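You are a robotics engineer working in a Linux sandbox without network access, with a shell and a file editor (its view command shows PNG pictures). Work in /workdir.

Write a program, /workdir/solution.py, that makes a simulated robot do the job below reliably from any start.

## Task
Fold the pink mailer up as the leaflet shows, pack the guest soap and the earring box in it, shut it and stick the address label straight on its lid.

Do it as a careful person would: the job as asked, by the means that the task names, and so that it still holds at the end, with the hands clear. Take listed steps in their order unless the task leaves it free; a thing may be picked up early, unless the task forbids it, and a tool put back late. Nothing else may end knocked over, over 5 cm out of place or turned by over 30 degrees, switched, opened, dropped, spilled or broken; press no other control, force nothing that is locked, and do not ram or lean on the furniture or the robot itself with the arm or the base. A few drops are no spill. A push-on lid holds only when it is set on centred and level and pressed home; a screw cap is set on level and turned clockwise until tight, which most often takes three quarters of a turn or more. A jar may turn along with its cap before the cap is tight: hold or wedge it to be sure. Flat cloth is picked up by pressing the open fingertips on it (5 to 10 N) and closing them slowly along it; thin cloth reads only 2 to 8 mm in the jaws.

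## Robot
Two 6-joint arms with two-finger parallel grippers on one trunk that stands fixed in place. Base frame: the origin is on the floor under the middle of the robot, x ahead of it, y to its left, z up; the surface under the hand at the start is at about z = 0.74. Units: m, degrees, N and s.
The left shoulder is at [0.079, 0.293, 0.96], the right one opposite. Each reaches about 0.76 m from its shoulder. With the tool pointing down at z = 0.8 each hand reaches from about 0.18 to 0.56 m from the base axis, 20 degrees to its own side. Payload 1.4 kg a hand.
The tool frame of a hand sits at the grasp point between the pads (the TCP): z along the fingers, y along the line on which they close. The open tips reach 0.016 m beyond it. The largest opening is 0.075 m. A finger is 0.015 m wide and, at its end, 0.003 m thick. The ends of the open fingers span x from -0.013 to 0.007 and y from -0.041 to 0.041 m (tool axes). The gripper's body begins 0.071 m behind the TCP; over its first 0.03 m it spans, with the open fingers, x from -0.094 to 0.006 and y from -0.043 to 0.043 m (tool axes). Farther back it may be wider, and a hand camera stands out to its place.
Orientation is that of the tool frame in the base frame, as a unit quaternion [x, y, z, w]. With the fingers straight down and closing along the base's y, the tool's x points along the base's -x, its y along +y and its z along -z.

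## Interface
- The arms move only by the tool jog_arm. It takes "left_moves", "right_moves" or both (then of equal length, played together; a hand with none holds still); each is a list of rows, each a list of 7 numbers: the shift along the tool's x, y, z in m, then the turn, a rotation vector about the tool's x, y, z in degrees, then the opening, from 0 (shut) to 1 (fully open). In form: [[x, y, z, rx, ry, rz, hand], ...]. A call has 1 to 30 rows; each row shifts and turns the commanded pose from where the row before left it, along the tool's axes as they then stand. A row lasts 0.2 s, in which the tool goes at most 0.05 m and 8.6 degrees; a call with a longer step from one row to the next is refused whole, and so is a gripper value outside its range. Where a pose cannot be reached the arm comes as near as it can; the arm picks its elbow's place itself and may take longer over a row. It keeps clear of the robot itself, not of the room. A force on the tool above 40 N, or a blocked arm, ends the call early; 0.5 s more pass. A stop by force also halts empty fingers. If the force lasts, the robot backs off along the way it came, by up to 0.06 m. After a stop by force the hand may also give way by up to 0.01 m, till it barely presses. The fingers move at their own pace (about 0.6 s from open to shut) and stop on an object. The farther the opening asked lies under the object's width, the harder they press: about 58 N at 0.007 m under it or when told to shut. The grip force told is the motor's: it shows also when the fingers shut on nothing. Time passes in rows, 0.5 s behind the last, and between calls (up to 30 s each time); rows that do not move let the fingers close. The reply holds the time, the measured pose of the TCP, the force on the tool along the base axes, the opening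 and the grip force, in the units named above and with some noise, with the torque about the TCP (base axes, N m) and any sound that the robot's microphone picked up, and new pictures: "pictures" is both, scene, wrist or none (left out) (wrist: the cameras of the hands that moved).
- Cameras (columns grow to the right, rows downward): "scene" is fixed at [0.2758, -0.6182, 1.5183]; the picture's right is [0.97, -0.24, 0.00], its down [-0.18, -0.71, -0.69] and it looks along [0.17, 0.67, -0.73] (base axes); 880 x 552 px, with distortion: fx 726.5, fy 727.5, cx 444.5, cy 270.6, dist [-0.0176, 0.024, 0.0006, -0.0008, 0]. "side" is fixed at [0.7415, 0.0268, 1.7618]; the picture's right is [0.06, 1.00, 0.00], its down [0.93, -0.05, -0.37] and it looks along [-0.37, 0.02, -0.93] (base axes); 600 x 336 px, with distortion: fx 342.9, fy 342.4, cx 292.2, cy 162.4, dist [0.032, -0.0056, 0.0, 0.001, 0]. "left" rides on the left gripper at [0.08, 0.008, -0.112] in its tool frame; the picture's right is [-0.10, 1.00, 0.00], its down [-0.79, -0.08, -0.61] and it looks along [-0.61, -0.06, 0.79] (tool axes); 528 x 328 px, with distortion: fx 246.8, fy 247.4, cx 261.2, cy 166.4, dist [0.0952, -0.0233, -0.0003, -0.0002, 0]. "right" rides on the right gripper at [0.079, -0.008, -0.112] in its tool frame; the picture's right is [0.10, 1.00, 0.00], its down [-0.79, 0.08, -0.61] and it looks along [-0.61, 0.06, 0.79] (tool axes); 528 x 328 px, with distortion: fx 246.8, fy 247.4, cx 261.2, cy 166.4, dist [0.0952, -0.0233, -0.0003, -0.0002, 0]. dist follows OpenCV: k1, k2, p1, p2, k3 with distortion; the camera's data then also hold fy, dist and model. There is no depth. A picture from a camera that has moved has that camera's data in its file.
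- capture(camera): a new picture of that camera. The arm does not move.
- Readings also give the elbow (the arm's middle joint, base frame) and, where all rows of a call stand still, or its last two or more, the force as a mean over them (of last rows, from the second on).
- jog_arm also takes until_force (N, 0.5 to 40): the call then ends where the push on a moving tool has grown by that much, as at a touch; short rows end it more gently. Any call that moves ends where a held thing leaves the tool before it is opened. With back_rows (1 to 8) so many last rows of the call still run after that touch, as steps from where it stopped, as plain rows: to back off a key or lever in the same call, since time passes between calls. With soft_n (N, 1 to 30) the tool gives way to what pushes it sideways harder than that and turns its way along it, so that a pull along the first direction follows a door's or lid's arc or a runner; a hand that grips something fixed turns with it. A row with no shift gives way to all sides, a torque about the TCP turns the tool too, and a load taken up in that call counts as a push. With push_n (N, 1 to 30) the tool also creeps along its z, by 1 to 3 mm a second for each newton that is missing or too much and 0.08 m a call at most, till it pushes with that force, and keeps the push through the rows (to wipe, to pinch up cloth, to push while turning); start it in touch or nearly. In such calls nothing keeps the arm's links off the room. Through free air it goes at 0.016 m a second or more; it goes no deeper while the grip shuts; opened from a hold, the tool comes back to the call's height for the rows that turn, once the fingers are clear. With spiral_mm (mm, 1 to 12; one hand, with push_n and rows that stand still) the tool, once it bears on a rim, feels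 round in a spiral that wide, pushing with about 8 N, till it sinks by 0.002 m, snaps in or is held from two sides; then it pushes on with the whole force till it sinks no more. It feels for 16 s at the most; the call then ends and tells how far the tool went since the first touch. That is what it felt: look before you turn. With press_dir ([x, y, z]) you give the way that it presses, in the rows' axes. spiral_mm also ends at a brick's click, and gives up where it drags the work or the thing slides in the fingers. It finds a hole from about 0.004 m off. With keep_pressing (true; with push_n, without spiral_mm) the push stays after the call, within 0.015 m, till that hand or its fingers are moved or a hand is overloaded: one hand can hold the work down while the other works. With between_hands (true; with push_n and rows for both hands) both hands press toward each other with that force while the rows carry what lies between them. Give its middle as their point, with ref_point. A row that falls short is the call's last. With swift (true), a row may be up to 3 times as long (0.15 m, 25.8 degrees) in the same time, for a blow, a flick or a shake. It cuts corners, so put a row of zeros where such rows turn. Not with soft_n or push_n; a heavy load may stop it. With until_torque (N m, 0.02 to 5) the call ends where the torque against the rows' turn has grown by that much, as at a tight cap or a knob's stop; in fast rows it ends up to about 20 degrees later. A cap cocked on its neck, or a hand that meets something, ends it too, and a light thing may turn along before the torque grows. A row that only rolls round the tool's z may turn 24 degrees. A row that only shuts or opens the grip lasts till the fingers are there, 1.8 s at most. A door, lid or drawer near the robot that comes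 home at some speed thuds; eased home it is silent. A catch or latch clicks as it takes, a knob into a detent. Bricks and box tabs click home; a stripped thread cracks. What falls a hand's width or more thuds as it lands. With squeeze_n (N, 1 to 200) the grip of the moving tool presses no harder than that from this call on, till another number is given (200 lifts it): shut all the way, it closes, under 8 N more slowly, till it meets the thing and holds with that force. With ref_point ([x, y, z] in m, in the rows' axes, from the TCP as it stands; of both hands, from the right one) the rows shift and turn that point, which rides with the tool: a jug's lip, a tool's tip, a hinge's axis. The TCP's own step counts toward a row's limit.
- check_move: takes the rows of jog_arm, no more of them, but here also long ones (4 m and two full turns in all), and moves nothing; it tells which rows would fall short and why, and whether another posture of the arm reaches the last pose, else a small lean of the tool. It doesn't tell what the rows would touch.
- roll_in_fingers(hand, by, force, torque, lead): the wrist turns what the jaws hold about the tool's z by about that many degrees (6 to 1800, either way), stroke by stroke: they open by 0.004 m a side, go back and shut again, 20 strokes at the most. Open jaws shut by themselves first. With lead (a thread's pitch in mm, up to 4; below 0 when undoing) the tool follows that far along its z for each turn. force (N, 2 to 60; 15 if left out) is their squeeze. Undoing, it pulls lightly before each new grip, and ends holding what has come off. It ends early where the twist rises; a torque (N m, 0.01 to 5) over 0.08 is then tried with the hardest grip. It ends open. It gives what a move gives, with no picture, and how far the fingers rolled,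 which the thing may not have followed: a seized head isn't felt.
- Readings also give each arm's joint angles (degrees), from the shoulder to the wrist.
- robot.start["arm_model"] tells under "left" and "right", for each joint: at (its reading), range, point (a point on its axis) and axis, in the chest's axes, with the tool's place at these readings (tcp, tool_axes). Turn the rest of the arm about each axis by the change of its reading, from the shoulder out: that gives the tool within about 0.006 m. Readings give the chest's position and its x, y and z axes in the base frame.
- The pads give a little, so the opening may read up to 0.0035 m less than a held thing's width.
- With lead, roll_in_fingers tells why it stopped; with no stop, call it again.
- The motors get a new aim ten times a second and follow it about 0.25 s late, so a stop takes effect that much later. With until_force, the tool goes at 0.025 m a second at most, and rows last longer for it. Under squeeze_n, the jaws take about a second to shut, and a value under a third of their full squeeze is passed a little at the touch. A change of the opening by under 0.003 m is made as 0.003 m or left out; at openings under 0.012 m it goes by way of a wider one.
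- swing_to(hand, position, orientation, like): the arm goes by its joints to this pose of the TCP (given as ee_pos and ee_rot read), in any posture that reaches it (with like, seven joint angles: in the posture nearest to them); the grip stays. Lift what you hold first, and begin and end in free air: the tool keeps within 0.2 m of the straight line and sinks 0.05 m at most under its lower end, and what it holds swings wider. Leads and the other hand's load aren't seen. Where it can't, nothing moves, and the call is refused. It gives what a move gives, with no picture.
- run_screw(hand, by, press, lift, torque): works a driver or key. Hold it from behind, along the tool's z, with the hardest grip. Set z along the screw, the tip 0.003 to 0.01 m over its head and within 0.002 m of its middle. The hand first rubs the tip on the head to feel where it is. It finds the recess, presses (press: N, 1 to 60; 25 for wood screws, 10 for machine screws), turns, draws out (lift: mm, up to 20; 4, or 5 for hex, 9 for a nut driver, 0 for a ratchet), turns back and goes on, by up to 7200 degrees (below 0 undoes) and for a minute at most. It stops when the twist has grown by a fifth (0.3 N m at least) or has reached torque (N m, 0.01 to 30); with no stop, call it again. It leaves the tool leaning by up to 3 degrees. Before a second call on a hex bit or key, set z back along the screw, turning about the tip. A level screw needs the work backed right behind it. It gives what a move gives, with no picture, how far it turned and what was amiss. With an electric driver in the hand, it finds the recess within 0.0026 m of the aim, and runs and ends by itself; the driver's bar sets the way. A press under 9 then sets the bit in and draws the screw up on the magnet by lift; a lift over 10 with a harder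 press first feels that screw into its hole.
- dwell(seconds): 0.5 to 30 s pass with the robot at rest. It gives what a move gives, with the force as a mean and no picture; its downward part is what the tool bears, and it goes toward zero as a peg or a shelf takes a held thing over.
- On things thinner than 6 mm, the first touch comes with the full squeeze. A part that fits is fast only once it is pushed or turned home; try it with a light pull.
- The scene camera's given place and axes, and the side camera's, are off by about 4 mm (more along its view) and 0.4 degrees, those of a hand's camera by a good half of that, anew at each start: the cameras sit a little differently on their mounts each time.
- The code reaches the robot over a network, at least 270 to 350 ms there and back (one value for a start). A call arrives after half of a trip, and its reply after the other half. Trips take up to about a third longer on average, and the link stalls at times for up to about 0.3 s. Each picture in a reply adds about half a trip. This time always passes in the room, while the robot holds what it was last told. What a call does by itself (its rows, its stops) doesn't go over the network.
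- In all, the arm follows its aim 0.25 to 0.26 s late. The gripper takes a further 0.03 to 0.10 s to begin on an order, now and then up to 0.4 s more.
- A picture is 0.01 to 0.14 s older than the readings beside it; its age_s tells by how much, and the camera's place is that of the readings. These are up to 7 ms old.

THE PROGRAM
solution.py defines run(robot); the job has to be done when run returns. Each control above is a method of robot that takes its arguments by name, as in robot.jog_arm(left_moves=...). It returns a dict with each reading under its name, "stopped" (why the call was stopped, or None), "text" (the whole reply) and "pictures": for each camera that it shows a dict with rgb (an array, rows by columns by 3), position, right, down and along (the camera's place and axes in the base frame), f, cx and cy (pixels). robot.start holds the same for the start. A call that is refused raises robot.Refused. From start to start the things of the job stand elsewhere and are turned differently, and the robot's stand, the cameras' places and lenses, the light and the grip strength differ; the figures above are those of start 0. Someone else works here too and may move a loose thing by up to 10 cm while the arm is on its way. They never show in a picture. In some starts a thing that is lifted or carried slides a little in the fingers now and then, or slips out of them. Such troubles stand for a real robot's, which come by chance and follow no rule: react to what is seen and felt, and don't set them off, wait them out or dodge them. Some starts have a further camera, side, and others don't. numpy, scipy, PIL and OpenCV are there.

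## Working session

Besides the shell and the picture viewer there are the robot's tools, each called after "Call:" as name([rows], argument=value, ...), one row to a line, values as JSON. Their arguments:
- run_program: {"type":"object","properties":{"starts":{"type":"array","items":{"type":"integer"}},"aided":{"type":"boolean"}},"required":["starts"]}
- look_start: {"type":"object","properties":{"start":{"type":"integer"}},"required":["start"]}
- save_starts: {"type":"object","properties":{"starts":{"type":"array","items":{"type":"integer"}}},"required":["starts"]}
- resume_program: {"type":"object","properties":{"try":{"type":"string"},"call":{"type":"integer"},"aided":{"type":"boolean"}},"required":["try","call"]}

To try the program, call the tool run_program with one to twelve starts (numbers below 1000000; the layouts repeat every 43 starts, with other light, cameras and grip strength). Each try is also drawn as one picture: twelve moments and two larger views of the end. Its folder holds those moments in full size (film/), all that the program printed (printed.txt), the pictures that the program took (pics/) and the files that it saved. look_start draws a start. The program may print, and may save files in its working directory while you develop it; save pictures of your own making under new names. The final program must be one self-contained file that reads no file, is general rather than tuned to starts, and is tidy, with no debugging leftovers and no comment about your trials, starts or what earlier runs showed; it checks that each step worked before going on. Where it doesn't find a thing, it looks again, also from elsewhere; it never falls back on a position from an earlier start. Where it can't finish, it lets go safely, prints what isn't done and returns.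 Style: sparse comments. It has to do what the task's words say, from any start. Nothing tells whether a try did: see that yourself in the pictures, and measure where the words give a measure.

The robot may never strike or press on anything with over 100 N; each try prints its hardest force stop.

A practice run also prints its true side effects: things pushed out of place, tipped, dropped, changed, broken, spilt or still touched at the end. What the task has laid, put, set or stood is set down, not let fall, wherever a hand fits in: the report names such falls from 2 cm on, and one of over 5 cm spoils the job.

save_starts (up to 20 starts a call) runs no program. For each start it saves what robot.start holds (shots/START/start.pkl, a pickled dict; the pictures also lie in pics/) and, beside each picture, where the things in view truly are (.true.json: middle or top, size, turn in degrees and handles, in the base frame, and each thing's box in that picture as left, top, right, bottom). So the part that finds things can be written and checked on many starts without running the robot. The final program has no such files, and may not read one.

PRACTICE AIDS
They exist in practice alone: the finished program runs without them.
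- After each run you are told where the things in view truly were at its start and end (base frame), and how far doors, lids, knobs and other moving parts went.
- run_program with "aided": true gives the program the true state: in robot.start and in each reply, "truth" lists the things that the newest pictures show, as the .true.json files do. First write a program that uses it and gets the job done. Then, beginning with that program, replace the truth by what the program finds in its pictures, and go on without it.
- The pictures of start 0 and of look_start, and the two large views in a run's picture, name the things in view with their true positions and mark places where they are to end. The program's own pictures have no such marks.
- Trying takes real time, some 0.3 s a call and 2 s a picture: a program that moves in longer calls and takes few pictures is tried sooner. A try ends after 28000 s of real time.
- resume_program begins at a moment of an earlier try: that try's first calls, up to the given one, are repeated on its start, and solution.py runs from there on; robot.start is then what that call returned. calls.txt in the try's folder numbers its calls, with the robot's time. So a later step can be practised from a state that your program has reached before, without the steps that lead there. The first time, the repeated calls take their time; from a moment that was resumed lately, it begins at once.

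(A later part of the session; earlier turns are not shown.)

```bash
cd /workdir && cat dev/core.py
```

```text
import re

import cv2
import numpy as np
from scipy.ndimage import map_coordinates
from scipy.spatial.transform import Rotation

# Lengths are in mm and angles in degrees. The mailer's frame has its origin on the table under
# the middle of the base, X to the right and Y toward the lid.
HANDS = ("left", "right")
OTHER = {"left": "right", "right": "left"}
SIDE = {"left": -1, "right": 1}
TABLE = 740.0
X, Y, Z = np.eye(3)
OPEN = 75.0
CARD = 3.0


class Trouble(Exception):
    pass


class Unreachable(Trouble):
    pass


class Blocked(Trouble):
    pass


def vec(*v):
    return np.array(v, float)


def unit(v):
    return np.asarray(v, float) / np.linalg.norm(v)


def sin(a):
    return np.sin(np.radians(a))


def cos(a):
    return np.cos(np.radians(a))


def wrap(a, period=360.0):
    return (a + period / 2) % period - period / 2


def rot(v):
    return cv2.Rodrigues(np.radians(np.asarray(v, float)))[0]


def rotvec(R):
    return np.degrees(cv2.Rodrigues(R)[0].ravel())


def pose(p=(0, 0, 0), R=None):
    T = np.eye(4)
    T[:3, 3] = p
    if R is not None:
        T[:3, :3] = R
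    return T


def inv(T):
    return pose(-T[:3, :3].T @ T[:3, 3], T[:3, :3].T)


def at(T, P):
    return np.asarray(P, float) @ T[:3, :3].T + T[:3, 3]


def about(point, v):
    R = rot(v)
    return pose(point - R @ point, R)


def nudge(x):
    return pose(x[:3], rot(x[3:]))


def offset(T):
    return np.r_[T[:3, 3], rotvec(T[:3, :3])]


def blend(A, B, s):
    R = A[:3, :3] @ rot(s * rotvec(A[:3, :3].T @ B[:3, :3]))
    return pose(A[:3, 3] + s * (B[:3, 3] - A[:3, 3]), R)


def flat_pose(x, y, yaw):
    return pose((x, y, TABLE), rot((0, 0, yaw)))


def yaw_of(T):
    return np.degrees(np.arctan2(T[1, 0], T[0, 0]))


def carried(T):
    """Turns a small shift and turn in T's frame into the same motion in T's parent frame."""
    R = T[:3, :3]
    A = np.zeros((6, 6))
    A[:3, :3] = A[3:, 3:] = R
    A[:3, 3:] = np.cross(T[:3, 3], R.T).T * np.pi / 180
    return A


# ---------------------------------------------------------------- the blank

def make_panels():
    def mirrored(half):
        return half + [(-x, y) for x, y in half[::-1] if x]

    def strip(a, b, ya, yb):
        return [(a, -ya), (b, -yb), (b, yb), (a, ya)]

    panels = {
        "base": (None, None, None, strip(-93.3, 93.3, 51.5, 51.5)),
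        "front": ("base", (0, -51.5), -X, mirrored(
            [(0, -102), (7, -105), (10, -112), (90, -112), (90, -51.5)])),
        "back": ("base", (0, 51.5), X, mirrored([(90, 51.5), (90, 112.4)])),
        "lid": ("back", (0, 112.4), X, mirrored([(82.1, 112.4), (82.1, 212.1)])),
        "tuck": ("lid", (0, 212.1), X, mirrored([(79, 212.1), (79, 250), (74, 262), (62, 267)])),
    }
    ear = [(90, 54), (135, 54), (139, 58), (139, 94), (114, 109), (90, 110)]
    wing = [(82.1, 113), (100, 118), (120, 133), (135, 158), (135, 188), (82.1, 205)]
    for hand, s in SIDE.items():
        for name, parent, x, shape in (
                ("front ear", "front", 90, [(a, -b) for a, b in ear[::-1]]),
                ("back ear", "back", 90, ear),
                ("wing", "lid", 82.1, wing),
                ("wall", "base", 93.3, strip(93.3, 154.3, 52, 52)),
                ("top", hand + " wall", 154.3, strip(154.3, 161.1, 50, 50)),
                ("inner", hand + " top", 161.1, strip(161.1, 221, 48, 46))):
            panels[f"{hand} {name}"] = (parent, (s * x, 0), -s * Y, [(s * a, b) for a, b in shape[::s]])
    return panels


PANELS = make_panels()


def panel_poses(angles):
    T = {}
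    for name, (parent, point, axis, _) in PANELS.items():
        if parent is None:
            T[name] = np.eye(4)
        else:
            T[name] = T[parent] @ about(vec(*point, CARD / 2), axis * angles.get(name, 0.0))
    return T


def panel_rim(shape, step=4.0, trim=3.0):
    P = np.c_[shape, np.full(len(shape), CARD)]
    rim = []
    for a, b in zip(P, np.roll(P, -1, 0)):
        t = unit(b - a)
        rim += [(a + t * s, t, np.cross(t, Z)) for s in np.arange(trim, np.linalg.norm(b - a) - trim + 1, step)]
    return np.array(rim)


def blank_outline():
    shapes = [np.array(panel[3], np.float32) for panel in PANELS.values()]
    rim, owner = [], []
    for name, panel in PANELS.items():
        for point in panel_rim(panel[3]):
            if all(cv2.pointPolygonTest(s, tuple((point[0] + 5 * point[2])[:2]), False) < 0 for s in shapes):
                rim.append(point)
                owner.append(name)
    return np.array(rim), np.array(owner)


OUTLINE, OWNER = blank_outline()

# Silhouette of an open finger (tool frame): its outer edge, then the far edge of its inner face.
FINGER_EDGES = ([(7, 55.3, -38), (7, 49.3, -24), (7, 43.9, -10), (7, 41.7, 4), (7, 40.5, 10)],
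                [(-7.8, 37.5, 12), (-18.2, 37.5, 0), (-27, 37.5, -14), (-37.5, 37.5, -30)])
FINGER_END = (5.4, 38.7, 16)
TIP = vec(-1, 0, 16)


# ---------------------------------------------------------------- pictures

class View:
    def __init__(self, picture):
        self.rgb = np.ascontiguousarray(picture["rgb"])
        axes = np.stack([picture["right"], picture["down"], picture["along"]], 1)
        self.T = pose(1000 * np.asarray(picture["position"]), Rotation.from_matrix(axes).as_matrix())
        self.focal = vec(picture["f"], picture.get("fy", picture["f"]))
        self.centre = vec(picture["cx"], picture["cy"])
        self.dist = list(picture.get("dist", [0.0] * 5))
        self.log = np.log(cv2.GaussianBlur(self.rgb.astype(np.float32), (0, 0), 0.7) + 12)
        self.light = self.log.mean(2)
        self.pink = self.log[..., 2] - self.log[..., 1]
        self.dark = np.percentile(self.light, 80) - 0.65

    def pixels(self, P):
        """Projects points given in the camera's frame."""
        z = np.maximum(P[..., 2], 1e-3)
        x, y = P[..., 0] / z, P[..., 1] / z
        k1, k2, p1, p2, k3 = self.dist
        r2 = np.minimum(x * x + y * y, 2.2)
        g = 1 + r2 * (k1 + r2 * (k2 + r2 * k3))
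        u = np.stack([x * g + 2 * p1 * x * y + p2 * (r2 + 2 * x * x),
                      y * g + 2 * p2 * x * y + p1 * (r2 + 2 * y * y)], -1)
        return np.clip(u * self.focal + self.centre, -1e4, 1e4)

    def project(self, P):
        return self.pixels(at(inv(self.T), P))

    def sample(self, image, u):
        return map_coordinates(image, [u[..., 1], u[..., 0]], order=1, cval=np.nan)

    def from_above(self, image, grid):
        u = self.project(grid).astype(np.float32)
        return cv2.remap(image, u[..., 0], u[..., 1], cv2.INTER_LINEAR, borderValue=(np.nan,) * 4)

    def edges(self, T, rim, reach, fingers=False):
        """Seeks the edge across each rim point (place, tangent, outward). T leads to the camera's frame."""
        Q = at(T, rim[:, 0])
        u = self.pixels(Q)
        n = (self.pixels(at(T, rim[:, 0] + rim[:, 1])) - u)[:, ::-1] * (1, -1)
        n *= np.sign(((self.pixels(at(T, rim[:, 0] + rim[:, 2])) - u) * n).sum(1))[:, None]
        n /= np.linalg.norm(n, axis=1)[:, None] + 1e-9
        s = np.arange(-reach - 2, reach + 2.01, 0.5)
        line = u[:, None] + n[:, None] * s[:, None]
        light = self.sample(self.light, line)
        if fingers:
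            level = np.exp(light)
            drop = (level[:, 8:] - level[:, :-8]) / 250 * (light[:, :-8] < self.dark)
        else:
            pink = self.sample(self.pink, line)
            drop = (pink[:, :-8] - pink[:, 8:]) * (np.minimum(light[:, :-8], light[:, 8:]) > self.dark)
        drop = np.nan_to_num(drop)
        peak = drop.max(1)
        near = abs(np.arange(drop.shape[1]) - drop.argmax(1)[:, None]) < 7
        w = np.clip(drop - 0.6 * peak[:, None], 0, None) * near
        miss = w @ s[4:-4] / (w.sum(1) + 1e-9)
        slope = np.stack([((self.pixels(at(nudge(e * 0.05), Q)) - u) * n).sum(1) / 0.05 for e in np.eye(6)], 1)
        return miss, slope, (peak > 0.17) & (abs(miss) < reach - 0.6)

    def fit(self, T, rim, reaches, spread, fingers=False):
        """Refines T. Returns it, its information matrix in the camera's frame and the points that agree."""
        prior = np.diag(1 / np.asarray(spread, float) ** 2) if np.ndim(spread) == 1 else spread
        T0 = T
        for reach in reaches:
            miss, slope, found = self.edges(T, rim, reach, fingers)
            gone = offset(T @ inv(T0))
            x = np.zeros(6)
            for _ in range(6):
                w = found / (1 + ((miss - slope @ x) / max(reach / 5, 0.5)) ** 2) / max(reach / 4, 1) ** 2
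                info = slope.T @ (slope * w[:, None])
                x = np.linalg.solve(info + prior, slope.T @ (w * miss) - prior @ gone)
            T = nudge(x) @ T
        return T, info, found & (abs(miss - slope @ x) < 1.2)


def finger_rim():
    rim = []
    for edge, outward in zip(FINGER_EDGES, (Y, -Y)):
        edge = np.array(edge, float)
        for a, b in zip(edge[:-1], edge[1:]):
            rim += [(a + s * (b - a), unit(b - a), outward) for s in (0.2, 0.5, 0.8)]
    rim = np.array(rim + [(FINGER_END, Y, Z)] * 3)
    return np.concatenate([rim, rim * (1, -1, 1)])


FINGERS = finger_rim()


# ---------------------------------------------------------------- arms

class Arm:
    JOINTS = [0, 1, 3, 4, 5, 6]
    STIFFNESS = vec(270, 400, 300, 17, 14, 9)

    def __init__(self, model, chest):
        pick = lambda key: np.array(model[key], float)[self.JOINTS]
        self.home, self.limits = pick("at"), pick("range")
        self.points = at(chest, 1000 * pick("point"))
        self.axes = np.array([chest[:3, :3] @ unit(a) for a in pick("axis")])
        axes = Rotation.from_matrix(np.array(model["tool_axes"]).T).as_matrix()
        self.tool = chest @ pose(1000 * np.array(model["tcp"]), axes)
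        self.error = np.zeros(6)
        self.mount = np.eye(4)

    def chain(self, q):
        T, points, axes = np.eye(4), [], []
        for p, a, turn in zip(self.points, self.axes, q - self.home):
            points.append(at(T, p))
            axes.append(T[:3, :3] @ a)
            T = T @ about(p, a * turn)
        return T @ self.tool, np.array(points), np.array(axes)

    def forward(self, q):
        return self.chain(q)[0]

    def guess(self, T):
        wrist = at(T, (-43, 0, -167))[:2] - self.points[0, :2]
        heading = np.degrees(np.arctan2(wrist[1], wrist[0]))
        roll = wrap(np.degrees(np.arctan2(-T[1, 0], -T[0, 0])) - heading)
        sense = np.sign(self.axes[0, 2])
        return vec(sense * heading, 35, 80, 50, 90, -sense * np.clip(roll, -110, 110))

    def solve(self, T, near=None):
        for q in ([] if near is None else [near]) + [self.guess(T)]:
            for _ in range(30):
                C, points, axes = self.chain(q)
                e = np.r_[T[:3, 3] - C[:3, 3], 3 * rotvec(T[:3, :3] @ C[:3, :3].T)]
                if e @ e < 0.003:
                    return q
                J = np.c_[np.radians(np.cross(axes, C[:3, 3] - points)), 3 * axes].T
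                dq = np.linalg.solve(J.T @ J + 0.002 * np.eye(6), J.T @ e)
                q = np.clip(q + dq * min(1, 25 / abs(dq).max()), self.limits[:, 0] - 6, self.limits[:, 1] + 6)
        raise Unreachable("a pose is out of reach")

    def joints_for(self, T, near=None, margin=0.5):
        """The joint readings at which the tool truly is at T."""
        q = self.solve(T, near) - self.error
        if (q < self.limits[:, 0] + margin).any() or (q > self.limits[:, 1] - margin).any():
            raise Unreachable("a pose lies beyond a joint's range")
        return q

    def room(self, q):
        """How far the wrist, the gripper and its camera stay from the robot's own base."""
        T, points, _ = self.chain(q)
        parts = np.r_[points[3:], at(T, [(88, 0, -124), (-72, 24, -93), (-72, -24, -93)])]
        beyond = np.maximum(parts[:, [0, 2]] - (180, 863), 0)
        return (np.linalg.norm(beyond, axis=1) - (38, 36, 33, 20, 24, 24)).min()

    def hull(self, q):
        """Balls (centres, radii) that cover the hand and the forearm."""
        T, points, _ = self.chain(q)
        hand = np.array([(-1, 0, 12, 6), (-12, 0, -20, 18), (-18, 0, -55, 28), (-55, 0, -60, 24), (88, 0, -124, 20),
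                         (40, 0, -124, 10), (-43, 0, -120, 33), *((x, y, -93, 24) for x in (-16, -72) for y in (-24, 24))])
        links = [a + s * (b - a) for a, b in zip(points[2:], points[3:]) for s in (0.25, 0.5, 0.75, 1)]
        return np.r_[at(T, hand[:, :3]), links], np.r_[hand[:, 3], [37] * len(links)]

    def strain(self, q, force, tip, moment):
        """How far the soft joints' aim has to lead for the tool's tip to exert that force and moment."""
        T, points, axes = self.chain(q + self.error)
        return np.degrees((np.cross(axes, at(T, tip) - points) @ force / 1000 + axes @ moment) / self.STIFFNESS)

    def truly(self, q, reading):
        return self.forward(q + self.error) @ inv(self.forward(q)) @ reading


class Calibration:
    """Finds each arm's joint errors and camera seat from its pictures of the blank and of its own fingers."""

    def __init__(self, arms):
        self.arms = arms
        self.seat = {h: (np.diag([1 / 2.3 ** 2] * 3 + [1 / 0.3 ** 2] * 3), np.zeros(6)) for h in HANDS}
        self.sights, self.places, self.priors = [], [], []

    def new_place(self, M, spread):
        self.places.append(M)
        self.priors.append((M, 1 / np.asarray(spread, float) ** 2))

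    def add_fingers(self, hand, view, reading):
        T0 = inv(view.T) @ reading
        T, info, good = view.fit(T0, FINGERS, (9, 5, 3), [2.3] * 3 + [0.3] * 3, fingers=True)
        if good.sum() > 20:
            H, b = self.seat[hand]
            self.seat[hand] = (H + info / 8, b + info / 8 @ offset(T0 @ inv(T)))

    def add(self, hand, q, given, T, info):
        floor = carried(pose((0, 0, 130)))
        floor = floor @ np.diag([0.6 ** 2] * 3 + [0.2 ** 2] * 3) @ floor.T
        weight = np.linalg.inv(np.linalg.inv(info / 6 + 1e-6 * np.eye(6)) + floor)
        self.sights.append((hand, q, given, T, weight, len(self.places) - 1))

    def solve(self):
        size = 25 + 3 * len(self.places)
        for turn_no in range(4):
            H, b = np.zeros((size, size)), np.zeros(size)
            for k, hand in enumerate(HANDS):
                arm, (seat, pull) = self.arms[hand], self.seat[hand]
                joints, mount = slice(12 * k, 12 * k + 6), slice(12 * k + 6, 12 * k + 12)
                H[joints, joints] = np.diag(1 / vec(1, 2, 2.5, 3, 3, 3) ** 2)
                b[joints] = -H[joints, joints] @ arm.error
                H[mount, mount] = seat
                b[mount] = pull - seat @ offset(arm.mount)
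            H[24, 24] = 1 / 1.5 ** 2
            b[24] = (TABLE - self.places[0][2, 3]) * H[24, 24]
            for i, (M, (M0, weight)) in enumerate(zip(self.places, self.priors)):
                place = slice(25 + 3 * i, 28 + 3 * i)
                H[place, place] = np.diag(weight)
                b[place] = weight * offset(inv(M) @ M0)[[0, 1, 5]]
            self.misfit = []
            for hand, q, given, T, weight, i in self.sights:
                arm, k = self.arms[hand], HANDS.index(hand)
                C = arm.truly(q, given) @ arm.mount
                _, points, axes = arm.chain(q + arm.error)
                local = carried(inv(C))
                J = np.zeros((6, size))
                J[:, 12 * k:12 * k + 6] = local @ np.c_[np.radians(np.cross(points, axes)), axes].T
                J[:, 12 * k + 6:12 * k + 12] = np.eye(6)
                J[:, [25 + 3 * i, 26 + 3 * i, 27 + 3 * i, 24]] = -carried(inv(C) @ self.places[i])[:, [0, 1, 5, 2]]
                e = offset(inv(C) @ self.places[i] @ inv(T))
                self.misfit.append(e @ weight @ e)
                if turn_no > 1:
                    weight = weight / (1 + self.misfit[-1] / 25)
                H += J.T @ weight @ J
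                b += J.T @ weight @ e
            x = np.linalg.solve(H, b)
            for k, hand in enumerate(HANDS):
                self.arms[hand].error = self.arms[hand].error + x[12 * k:12 * k + 6]
                self.arms[hand].mount = self.arms[hand].mount @ nudge(x[12 * k + 6:12 * k + 12])
            for i, (dx, dy, turn) in enumerate(x[25:].reshape(-1, 3)):
                self.places[i] = self.places[i] @ nudge(vec(dx, dy, x[24], 0, 0, turn))
        self.covariance = np.linalg.inv(H)
        return self.places[-1]


def table_grid(centre, half, cell, height):
    x = np.arange(-half, half + cell / 2, cell)
    gx, gy = np.meshgrid(centre[0] + x, centre[1] + x)
    return np.stack([gx, gy, np.full_like(gx, TABLE + height)], -1)


def card_evidence(view, grid):
    """Per cell of the grid: +1 on pink card, -1 on anything else that is lit, 0 where hidden or unseen."""
    red = view.log[..., 0] - view.log[..., 1]
    card = (view.pink > -0.07) & (red > 0.13)
    image = np.where(view.light > view.dark, np.where(card, 1, -1), 0).astype(np.float32)
    return np.nan_to_num(view.from_above(image, grid))


def match_blank(evidence, grid, yaws):
    cell = grid[0, 1, 0] - grid[0, 0, 0]
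    half = int(300 / cell)
    padded = np.pad(evidence, half).astype(np.float32)
    best = (-np.inf,)
    for yaw in yaws:
        mask = np.zeros((2 * half + 1,) * 2, np.uint8)
        R = rot((0, 0, yaw))[:2, :2]
        for panel in PANELS.values():
            corners = np.array(panel[3]) @ R.T / cell + half
            cv2.fillPoly(mask, [np.round(16 * corners).astype(np.int32)], 1, shift=4)
        ring = cv2.dilate(mask, np.ones((int(40 / cell) | 1,) * 2, np.uint8))
        score = cv2.matchTemplate(padded, 2.0 * mask.astype(np.float32) - ring, cv2.TM_CCORR) / ring.sum()
        j, i = np.unravel_index(score.argmax(), score.shape)
        if score[j, i] > best[0]:
            best = (score[j, i], flat_pose(*grid[j, i, :2], yaw))
    return best


# ---------------------------------------------------------------- moving

def facing(point, body):
    """Tool axes with the fingers along point and the gripper's body, opposite its camera, toward body."""
    z = unit(point)
    x = unit(z * (z @ body) - body)
    return np.c_[x, np.cross(z, x), z]


def leaning(*tilts):
    """The fingers' direction: down, tilted by each (direction, angle)."""
    return unit(sum((np.asarray(d) * sin(a) / cos(a) for d, a in tilts), -Z))


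def finger_tip(R, side, gap, x=-1.0):
    """The end of the inner face of the finger that lies toward side."""
    return vec(x, np.sign(R[:, 1] @ side) * gap / 2, 16)


def placed(M, p, R, tip=TIP):
    return M @ pose(np.asarray(p, float) - R @ tip, R)


class Rig:
    def __init__(self, robot):
        self.robot = robot
        self.reply = robot.start
        axes = Rotation.from_matrix(np.array(self.reply["chest axes"]).T).as_matrix()
        chest = pose(1000 * np.array(self.reply["chest position"]), axes)
        self.arms = {h: Arm(self.reply["arm_model"][h], chest) for h in HANDS}
        self.aim = {h: self.reading(h) for h in HANDS}
        self.gap = {h: OPEN for h in HANDS}
        self.adrift = set()

    def reading(self, hand):
        return pose(1000 * np.array(self.reply[hand + "_ee_pos"]),
                    Rotation.from_quat(self.reply[hand + "_ee_rot"]).as_matrix())

    def joints(self, hand):
        return np.array(self.reply[hand + "_joint angles"], float)[Arm.JOINTS]

    def width(self, hand):
        return 1000 * self.reply[hand + "_width"]

    def tool(self, hand):
        return self.arms[hand].truly(self.joints(hand), self.reading(hand))

    def command(self, hand, T, force=(0, 0, 0), tip=TIP, moment=(0, 0, 0)):
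        arm = self.arms[hand]
        q = arm.joints_for(T, self.joints(hand))
        lead = arm.strain(q, force, tip, moment)
        while abs(lead).max() > 0.5 and arm.room(q + lead) < 3:
            lead *= 0.85
        return arm.forward(q + lead)

    def reaches(self, hand, *poses, room=5):
        arm = self.arms[hand]
        try:
            for T in poses:
                q = arm.joints_for(T, margin=3)
                arm.solve(pose(8 * unit(T[:3, 3] - arm.points[1])) @ T, q)
                if arm.room(q) < room:
                    return False
        except Unreachable:
            return False
        return True

    def apart(self, left, right):
        """The clearance between the arms with their tools at these poses."""
        (a, ra), (b, rb) = (self.arms[h].hull(self.arms[h].joints_for(T)) for h, T in zip(HANDS, (left, right)))
        return (np.linalg.norm(a[:, None] - b, axis=2) - ra[:, None] - rb).min()

    def eased(self, hand, T, most=40):
        """T, with the fingers leaning away from or toward the shoulder as far as is needed to reach it."""
        tip = at(T, TIP)
        outward = unit((tip - self.arms[hand].points[0]) * (1, 1, 0))
        for lean in sorted(range(-most, most + 1, 4), key=lambda a: abs(a - 1)):
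            leant = about(tip, np.cross(outward, Z) * lean) @ T
            if self.reaches(hand, leant):
                return leant
        raise Unreachable("a place is out of reach")

    def play(self, paths, gaps=None, rest=0, pictures="none", **options):
        """Runs rows of commanded poses. Returns False if a held thing left the fingers on the way."""
        gaps = gaps or {}
        paths = {h: list(paths.get(h) or [self.aim[h]]) for h in HANDS if h in paths or h in gaps}
        count = max(len(p) for p in [*paths.values(), *map(np.atleast_1d, gaps.values())]) + rest
        pad = lambda items: list(items) + [items[-1]] * (count - len(items))
        paths = {h: pad(p) for h, p in paths.items()}
        gaps = {h: pad(np.atleast_1d(gaps.get(h, self.gap[h]))) for h in paths}
        done, kept = 0, True
        while done < count:
            part, rows = {}, {}
            for h, path in paths.items():
                part[h] = [self.aim[h]]
                for T in path[done:done + 30]:
                    d = offset(inv(part[h][-1]) @ T)
                    share = min(1, 49 / (np.linalg.norm(d[:3]) + 1e-9), 8.5 / (np.linalg.norm(d[3:]) + 1e-9))
                    part[h].append(part[h][-1] @ nudge(share * d))
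                steps = [offset(inv(a) @ b) / (1000, 1000, 1000, 1, 1, 1) for a, b in zip(part[h], part[h][1:])]
                rows[h + "_moves"] = [[*map(float, s), float(np.clip(g / OPEN, 0, 1))]
                                      for s, g in zip(steps, gaps[h][done:])]
            row = min(count - done, 30)
            self.reply = self.robot.jog_arm(**rows, pictures=pictures if done + row == count else "none", **options)
            why = self.reply["stopped"] or "".join(str(v) for k, v in self.reply.items() if "out of reach" in k)
            named = re.search(r"row (\d+)", why)
            row = min(row, int(named.group(1))) if named else row
            done += row
            for h in paths:
                self.gap[h] = gaps[h][done - 1]
                self.aim[h] = self.reading(h) if why else part[h][row]
            if why:
                self.adrift |= set(HANDS)
                kept = False
                if "left the tool" not in why:
                    raise Blocked(why)
        return kept

    def settle(self):
        """After a stop the commanded pose is known only roughly; a swing in free air sets it anew."""
        for hand in sorted(self.adrift):
            T = self.aim[hand]
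            try:
                self.reply = self.robot.swing_to(
                    hand=hand, position=list(T[:3, 3] / 1000), like=list(self.reply[hand + "_joint angles"]),
                    orientation=list(Rotation.from_matrix(T[:3, :3]).as_quat()))
            except self.robot.Refused:
                continue
            self.adrift.discard(hand)

    def line(self, hand, commands, step=35.0, turn=8.0, start=None):
        path, last = [], self.aim[hand] if start is None else start
        for T in commands:
            d = offset(inv(last) @ T)
            n = max(1, int(np.ceil(max(np.linalg.norm(d[:3]) / step, np.linalg.norm(d[3:]) / turn) - 1e-6)))
            path += [blend(last, T, (i + 1) / n) for i in range(n)]
            last = T
        return path

    def route(self, hand, poses, step=35.0, turn=8.0, start=None):
        return self.line(hand, [self.command(hand, T) for T in poses], step, turn, start)

    def move(self, hand, poses, gap=None, step=35.0, **options):
        return self.play({hand: self.route(hand, poses, step)}, None if gap is None else {hand: gap}, **options)

    def swing(self, hand, T, start=None):
        """Rows to T on which the tool goes straight and the wrist rolls the way that its range allows."""
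        arm = self.arms[hand]
        start = self.aim[hand] if start is None else start
        a, b = arm.solve(start, self.joints(hand)), arm.joints_for(T)
        end = arm.forward(b)
        for n in range(1, 80):
            d = offset(inv(start) @ end)
            if n < max(np.linalg.norm(d[:3]) / 45, np.linalg.norm(d[3:]) / 8.3):
                continue
            path = [start] + [arm.forward(a + (b - a) * (i + 1) / n) for i in range(n)]
            for i, P in enumerate(path[1:]):
                P[2, 3] = max(P[2, 3], start[2, 3] + (end[2, 3] - start[2, 3]) * (i + 1) / n - 3)
            steps = np.array([offset(inv(p) @ q) for p, q in zip(path, path[1:])])
            if np.linalg.norm(steps[:, :3], axis=1).max() < 48 and np.linalg.norm(steps[:, 3:], axis=1).max() < 8.5:
                return path[1:]
        raise Unreachable("no way to a pose")

    def rise(self, hand, height, step=30.0):
        lack = height - at(self.tool(hand), TIP)[2]
        return self.route(hand, [self.eased(hand, pose(Z * lack) @ self.tool(hand))], step) if lack > 8 else []

    def cross(self, hand, T, height, step=30.0, start=None):
        """Rows across at a clear height and down to T."""
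        above = self.eased(hand, pose(Z * max(0, height - at(T, TIP)[2])) @ T)
        path = self.swing(hand, above, start)
        return path if np.allclose(above, T) else path + self.route(hand, [T], step, start=path[-1])

    def view(self, camera):
        picture = self.reply.get("pictures", {}).get(camera)
        return View(picture if picture is not None else self.robot.capture(camera=camera)["pictures"][camera])

    def camera(self, hand, view):
        return self.arms[hand].truly(self.joints(hand), view.T) @ self.arms[hand].mount
```

```bash
cd /workdir && sed -n 1,330p dev/job.py
```

```text
from core import *

FEEDER, LID = 75.0, 64.0


def flat_rim(angles):
    T = panel_poses(angles)
    return OUTLINE[[T[name][2, 2] > 0.9999 for name in OWNER]]


class Stroke:
    """Rows for one hand, laid out in the mailer's frame as the path of one fingertip."""

    def __init__(self, rig, hand, R, side=(0, 0, 0), gap=0.0):
        self.rig, self.hand = rig, hand
        self.finger = np.sign(np.round(R[:, 1] @ side, 3))
        self.p, self.R, self.gap, self.force = None, R, gap, np.zeros(3)
        self.path, self.gaps, self.forces = [], [], []
        self.floor, self.moment = 0.0, np.zeros(3)

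    def tip(self, R, gap):
        return vec(np.clip(-1 - 30 * R[2, 0], -5, 4.5), self.finger * gap / 2, 16)

    def pose(self, p, R, gap):
        return placed(self.rig.M, p + self.floor * Z, R, self.tip(R, gap))

    def add(self, rows):
        self.path += rows
        self.gaps += [self.gap] * len(rows)
        self.forces += [self.force] * len(rows)
        return self

    def arrive(self, p, height=90, step=25.0):
        gap, self.gap, self.p = self.gap, self.rig.gap[self.hand], np.asarray(p, float)
        self.add(self.rig.rise(self.hand, TABLE + height, step))
        self.gap = gap
        start = self.path[-1] if self.path else None
        return self.add(self.rig.cross(self.hand, self.pose(p, self.R, gap), TABLE + height, step, start))

    def to(self, p=None, R=None, gap=None, force=(0, 0, 0), step=12.0, rows=1, moment=(0, 0, 0)):
        p = self.p if p is None else np.asarray(p, float)
        R, gap = self.R if R is None else R, self.gap if gap is None else gap
        p0, R0, gap0, force0, moment0, turn = self.p, self.R, self.gap, self.force, self.moment, rotvec(R @ self.R.T)
        sizes = np.linalg.norm(p - p0) / step, np.linalg.norm(turn) / 7, abs(gap - gap0) / 20, rows
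        arm = self.rig.arms[self.hand]
        bend = arm.joints_for(self.pose(p, R, gap)) - arm.joints_for(self.pose(p0, R0, gap0))
        count = int(np.ceil(max(*sizes, abs(bend[:4]).max() / max(4, step / 3)) - 1e-6))
        for s in np.arange(1, count + 1) / count:
            self.p, self.R = p0 + s * (p - p0), rot(s * turn) @ R0
            self.gap, self.force = gap0 + s * (gap - gap0), force0 + s * (force - force0)
            self.moment, axes = moment0 + s * (moment - moment0), self.rig.M[:3, :3]
            T = self.rig.command(self.hand, self.pose(self.p, self.R, self.gap),
                                 axes @ self.force, self.tip(self.R, self.gap), axes @ self.moment)
            self.add(self.rig.line(self.hand, [T], 45, 8.4, self.path[-1] if self.path else None))
        return self

    def reached(self):
        return at(inv(self.rig.M) @ self.rig.tool(self.hand), self.tip(self.R, self.gap)) - self.floor * Z

    def touched(self, height):
        """Takes heights from here on from the surface that the fingertip presses on."""
        error = self.reached()[2] - height
        self.floor, self.p = self.floor + error, self.p - error * Z

    def stay(self):
        """Goes on from where the fingertip now is."""
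        self.p = self.reached() * (1, 1, 0) + self.p * Z

    def rebase(self):
        self.p = self.reached()
        return self

    def by(self, d, **how):
        return self.to(self.p + d, **how)

    def wait(self, rows):
        return self.to(force=self.force, rows=rows, moment=self.moment)


class Crease:
    """A crease of the flat blank, and the upright plane in which its flap is folded."""

    def __init__(self, origin, inward, length):
        self.origin, self.inward, self.length = vec(*origin, 0), inward, length

    def point(self, u, z):
        return self.origin + u * self.inward + z * Z

    def along(self, angle):
        return Z * sin(angle) - self.inward * cos(angle)

    def arc(self, angle, radius):
        return self.origin + Z * CARD / 2 + radius * self.along(angle)

    def tilted(self, R, tilt):
        return rot(np.cross(self.inward, Z) * tilt) @ R


def upright(body, lean):
    return facing(leaning((body, lean)), body)


LABEL_PIN = facing(leaning((X, 30), (Y, -5)), X * cos(25) + Y * sin(25))


class Job(Rig):
    def __init__(self, robot):
        super().__init__(robot)
        self.calibration = Calibration(self.arms)
        self.angles = {}
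        self.M = None

    def find_blank(self):
        view = self.view("scene")
        grid = table_grid((430, 0), 400, 8, CARD)
        _, M = match_blank(card_evidence(view, grid), grid, range(0, 360, 6))
        T, _, _ = view.fit(inv(view.T) @ M, OUTLINE, (12, 7, 4, 3), [30] * 3 + [2] * 3)
        M = view.T @ T
        ray = M[:3, 3] - view.T[:3, 3]
        self.M = flat_pose(*(M[:3, 3] + ray * (TABLE - M[2, 3]) / ray[2] / 2)[:2], yaw_of(M))
        self.calibration.new_place(self.M, (7, 7, 0.6))

    def sight(self, hand, rough=False):
        """Adds a hand's picture of the flat parts of the blank to the calibration."""
        view = self.view(hand)
        given = view.T
        if self.width(hand) > OPEN - 1:
            self.calibration.add_fingers(hand, view, self.reading(hand))
        view.T, M, rim = self.camera(hand, view), self.M, flat_rim(self.angles)
        if rough:
            grid = table_grid(M[:2, 3], 330, 5, CARD)
            _, M = match_blank(card_evidence(view, grid), grid, yaw_of(M) + np.arange(-12, 13, 3))
        reaches = (22, 14, 8, 5, 3, 3) if rough else (12, 7, 4, 3)
        T, info, good = view.fit(inv(view.T) @ M, rim, reaches, [25] * 3 + [5] * 3)
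        if good.sum() > 40:
            self.calibration.add(hand, self.joints(hand), given, T, info)

    def calibrate(self):
        centre = flat_pose(max(self.M[0, 3], 380), self.M[1, 3], -90)
        for k, (p, lean, body) in enumerate((
                ((170, -40, 170), [], (-0.8, 0.6)),
                ((175, 40, 110), [(-X, 15)], (-1, -0.4)),
                ((120, -110, 110), [(-X, 30)], (0, 1)),
                ((175, -20, 100), [(Y, 30)], (-1, 0.1)))):
            paths = {}
            for h, s in SIDE.items():
                flip = vec(s, 1, 1)
                R = facing(leaning(*lean) * flip, vec(*body, 0) * flip)
                paths[h] = self.cross(h, self.eased(h, placed(centre, p * flip, R)), TABLE + 100)
            self.play(paths, rest=1, pictures="wrist")
            for h in HANDS:
                self.sight(h, rough=k == 0)
            self.M = self.calibration.solve()

    def locate(self):
        pass

    def run(self, *strokes, **options):
        paths = {s.hand: s.path for s in strokes}
        gaps = {s.hand: [self.gap[s.hand]] + s.gaps for s in strokes}
        for s in strokes:
            s.path, s.gaps, s.forces = [], [], []
        return self.play(paths, gaps, **options)

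    def here(self, hand):
        """A stroke that begins where the hand is."""
        T = inv(self.M) @ self.tool(hand)
        stroke = Stroke(self, hand, T[:3, :3], gap=self.gap[hand])
        stroke.p = stroke.reached()
        return stroke

    def pin(self, hand, p, force=9, height=100, lean=25, tilt=8, heading=0, above=14):
        """Shut fingers, leaning away from the other hand, that press on the card."""
        inward = -SIDE[hand] * X
        R = facing(leaning((inward, lean), (Y, tilt)), inward * cos(heading) + Y * sin(heading))
        p = vec(*p, CARD)[:3]
        high = pose(Z * above) @ placed(self.M, p, R)
        R = self.M[:3, :3].T @ self.eased(hand, high)[:3, :3]
        stroke = Stroke(self, hand, R).arrive(p + (above - CARD) * Z, height)
        return stroke.to(p, step=6).to(force=-Z * force, rows=2)

    def aside(self, hand, height=120):
        s, square = SIDE[hand], inv(self.M) @ flat_pose(*self.M[:2, 3], -90)
        T = self.eased(hand, placed(self.M @ square, (s * 210, -40, 140), upright(unit((-s, 1, 0)), 10)))
        return Stroke(self, hand, self.M[:3, :3].T @ T[:3, :3], gap=OPEN).arrive(at(square, (s * 210, -40, 140)), height)

    def clear(self):
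        strokes = [self.aside(hand) for hand in HANDS]
        self.run(*(stroke.wait(1) for stroke in strokes), pictures="wrist")
        for hand in HANDS:
            drift = offset(inv(self.aim[hand]) @ self.reading(hand))
            if np.linalg.norm(drift[:3]) > 9 or np.linalg.norm(drift[3:]) > 3:
                self.aim[hand] = self.reading(hand)
                self.adrift.add(hand)
        self.settle()
        self.locate()

    def stance(self, hand, crease, body, lean, *keys):
        """Tool axes for work on a crease: leaning along it no more than it takes to reach the keys (u, z, tilt)."""
        for lean in range(lean, 40, 3):
            R = upright(body, lean)
            if self.reaches(hand, *(placed(self.M, crease.point(u, z), crease.tilted(R, tilt)) for u, z, tilt in keys)):
                return R
        raise Unreachable("a flap is out of reach")

    def catch(self, hand, crease, R, pin, push=6):
        """Sets one fingertip on the table and lets it slide up against a flat flap's cut edge."""
        length = crease.length
        stroke = Stroke(self, hand, crease.tilted(R, 4), -crease.inward, OPEN)
        stroke.arrive(crease.point(-length - 6, 10), 70).to(crease.point(-length - 6, -2), force=-7 * Z, step=5)
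        self.run(stroke.wait(1))
        stroke.touched(0)
        stroke.to(crease.point(-length, 0), force=push * crease.inward - 7 * Z, rows=2)
        stroke.to(force=push * crease.inward - Z, rows=5)
        self.brace(pin, stroke)
        return stroke

    def brace(self, pin, stroke, share=0.6):
        """Lets the pinning hand lean against the stroke's push, row by row."""
        for force in stroke.forces[len(pin.path):]:
            pin.to(force=pin.force * Z - share * force * (1, 1, 0), rows=1, step=200)

    def carry(self, stroke, pin, crease, R, keys):
        """Takes a flap through the keys: angle, radius less its length, tilt, opening, thrust along it, push across it."""
        for angle, short, tilt, gap, thrust, push in keys:
            force = push * crease.along(angle + 90) - thrust * crease.along(angle)
            stroke.to(crease.arc(angle, crease.length - short) - Z, crease.tilted(R, tilt), gap, force, step=18)
        self.brace(pin, stroke)

    def let_up(self, stroke, pin, crease, start=155):
        for angle in range(start, 60, -20):
            stroke.to(crease.arc(angle, crease.length - 8), step=20)
        stroke.to(crease.arc(70, crease.length + 25), step=20)
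        self.brace(pin, stroke)
        self.run(stroke, pin, pictures="wrist")

    def fold_back_ear(self, hand, thrust=10):
        s = SIDE[hand]
        crease = Crease((s * 90, 76), -s * X, 49)
        R = self.stance(hand, crease, Y, 3, (30, 50, 0), (60, 5, 20))
        pin = self.pin(OTHER[hand], (-s * 46, 82), 20, lean=30)
        self.run(pin, self.aside(hand), pictures="wrist")
        self.locate()
        pin.stay()
        if self.angles.get(hand + " back ear", 0) < 12:
            stroke = self.catch(hand, crease, R, pin)
            self.carry(stroke, pin, crease, R, [(angle, 0, 4, OPEN, share * thrust, 1)
                                                for angle, share in ((8, 0.8), (20, 1), (35, 1), (50, 0.8))])
            self.carry(stroke, pin, crease, R, ((68, 0, 6, 55, 5, 2), (88, 4, 12, 35, 3, 2)))
        else:
            stroke = Stroke(self, hand, crease.tilted(R, 20), -crease.inward, 35).arrive(crease.point(-58, 4), 70)
            self.carry(stroke, pin, crease, R, [(angle, short, 20, 35, 0, 1) for angle, short in ((4, 4), (20, 7), (45, 10), (68, 10), (88, 10))])
        self.run(stroke, pin, pictures="wrist")
        self.carry(stroke, pin, crease, R, [(angle, 10, 20, 25, 0, push) for angle, push in ((108, 2), (130, 3), (150, 3), (172, 9))])
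        self.run(stroke, pin, pictures="wrist")
        self.let_up(stroke, pin, crease)

    def crease_back(self, hand):
        """Bends the back wall up once, so that the base rocks off the table when that wall is pressed down."""
        stroke, lean = self.take_back_ear(hand, 0, (34, 31), 0)
        turn = 62 - lean
        self.turn_back(stroke, turn)
        self.run(stroke, pictures="wrist")
        self.turn_back(stroke, -0.55 * turn, 3)
        self.run(stroke.to(gap=36).wait(1).by(vec(0, -15, 55), step=25), pictures="wrist")

    def scoop(self, hand, crease, R, u, z, tilt=29):
        """Slides one open finger down past a raised edge at (u, z) and in under it."""
        slope = sin(tilt) / cos(tilt)
        stroke = Stroke(self, hand, crease.tilted(R, tilt), -crease.inward, OPEN)
        stroke.arrive(crease.point(u - 12 - 10 * slope, z + 10), 125)
        stroke.to(crease.point(u - 9 + (z - 8) * slope, 8), step=15)
        return stroke.to(crease.point(u + 3 + (z - 8) * slope, 8))

    def fold_front(self, hand):
        """Gets a finger under the front wall while the base is rocked up, then folds the wall right over."""
        s = SIDE[hand]
        crease, R = Crease((s * 40, -51.5), Y, 60.5), upright(-s * X, 26)
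        on_base = lambda: self.pin(OTHER[hand], (-s * 30, 21), 22, 50, lean=33, tilt=-4, heading=35, above=26)
        raised = self.angles["front"] > 25
        pin = on_base() if raised else self.pin(OTHER[hand], (-s * 25, 84), 12, lean=32, tilt=-4, heading=30, above=28)
        self.run(pin, self.aside(hand), pictures="wrist")
        self.locate()
        pin.stay()
        _, y, z = at(self.rocked(not raised) @ self.in_panel("front"), (0, -112, 0))
        stroke = self.scoop(hand, crease, R, y + 51.5, min(z, 60))
        self.run(stroke, pictures="wrist")
        if not raised:
            pin = on_base()
            self.run(pin, pictures="wrist")
            self.locate()
            pin.stay()
        self.carry(stroke, pin, crease, R, (
            (34, 16, 28, OPEN, 0, 4), (56, 14, 28, 65, 0, 5), (76, 14, 24, 50, 0, 6),
            (94, 13, 21, 38, 0, 6), (112, 13, 21, 30, 0, 6)))
        self.run(stroke, pin, pictures="wrist")
        self.locate()
        if self.angles["front"] < 75:
            raise Trouble("the front wall did not come up")
        pin.stay()
        self.carry(stroke, pin, crease, R, [(angle, 10, 21, 25, 0, push) for angle, push in ((134, 7), (148, 10), (154, 18))])
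        self.run(stroke.wait(1), pin, pictures="wrist")
        self.let_up(stroke, pin, crease, 135)

    def rocked(self, pinned=True):
        """The base's pose while the back wall is pinned flat."""
        return about(vec(0, 51.5, CARD / 2), -X * self.angles["back"] * pinned)

    def crease_side(self, hand):
        """Gets a finger under the end of a side flap while the base is rocked up, and bends the flap up."""
        s = SIDE[hand]
        self.run(self.pin(OTHER[hand], (-s * 30, 84), 14, 110, lean=18, tilt=-3, heading=10, above=30), self.aside(hand), pictures="wrist")
        self.locate()
        base, flap = self.rocked(), Crease((s * 93.3, -30), -s * X, 128)
        _, y, z = at(base, flap.origin)
        crease = Crease((s * 93.3, y), -s * X, 128)
        R = self.stance(hand, crease, Y, 3, (-130, 8, 29))
        stroke = self.scoop(hand, crease, R, -128, z + 128 * sin(self.angles[hand + " wall"]))
        for angle, radius in ((2, 112), (14, 110), (28, 110), (42, 110), (55, 110), (67, 110), (78, 110)):
            stroke.to(at(base, flap.arc(angle, radius)), force=1.5 * flap.along(angle + 90), step=22)
        self.run(stroke, pictures="wrist")
        self.run(stroke.to(at(base, flap.arc(56, 116)), step=25).to(at(base, flap.arc(46, 160)), step=22), pictures="wrist")

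    def fold_front_ear(self, hand):
        s = SIDE[hand]
        self.run(self.pin(OTHER[hand], (-s * 48, 20), 20, lean=27, above=22), self.aside(hand), pictures="wrist")
        self.locate()
        lean = max(0.0, 58 * cos(self.angles.get("front", 88)))
        key = lambda x, y, z, tilt, gap: ((s * x, y, z), rot(X * tilt) @ upright(-s * X, 28), gap)
        way = [key(126, -82 - lean, 16, 12, 0), key(134, -56, 16, 18, 0), key(130, -36, 17, 18, 0),
```

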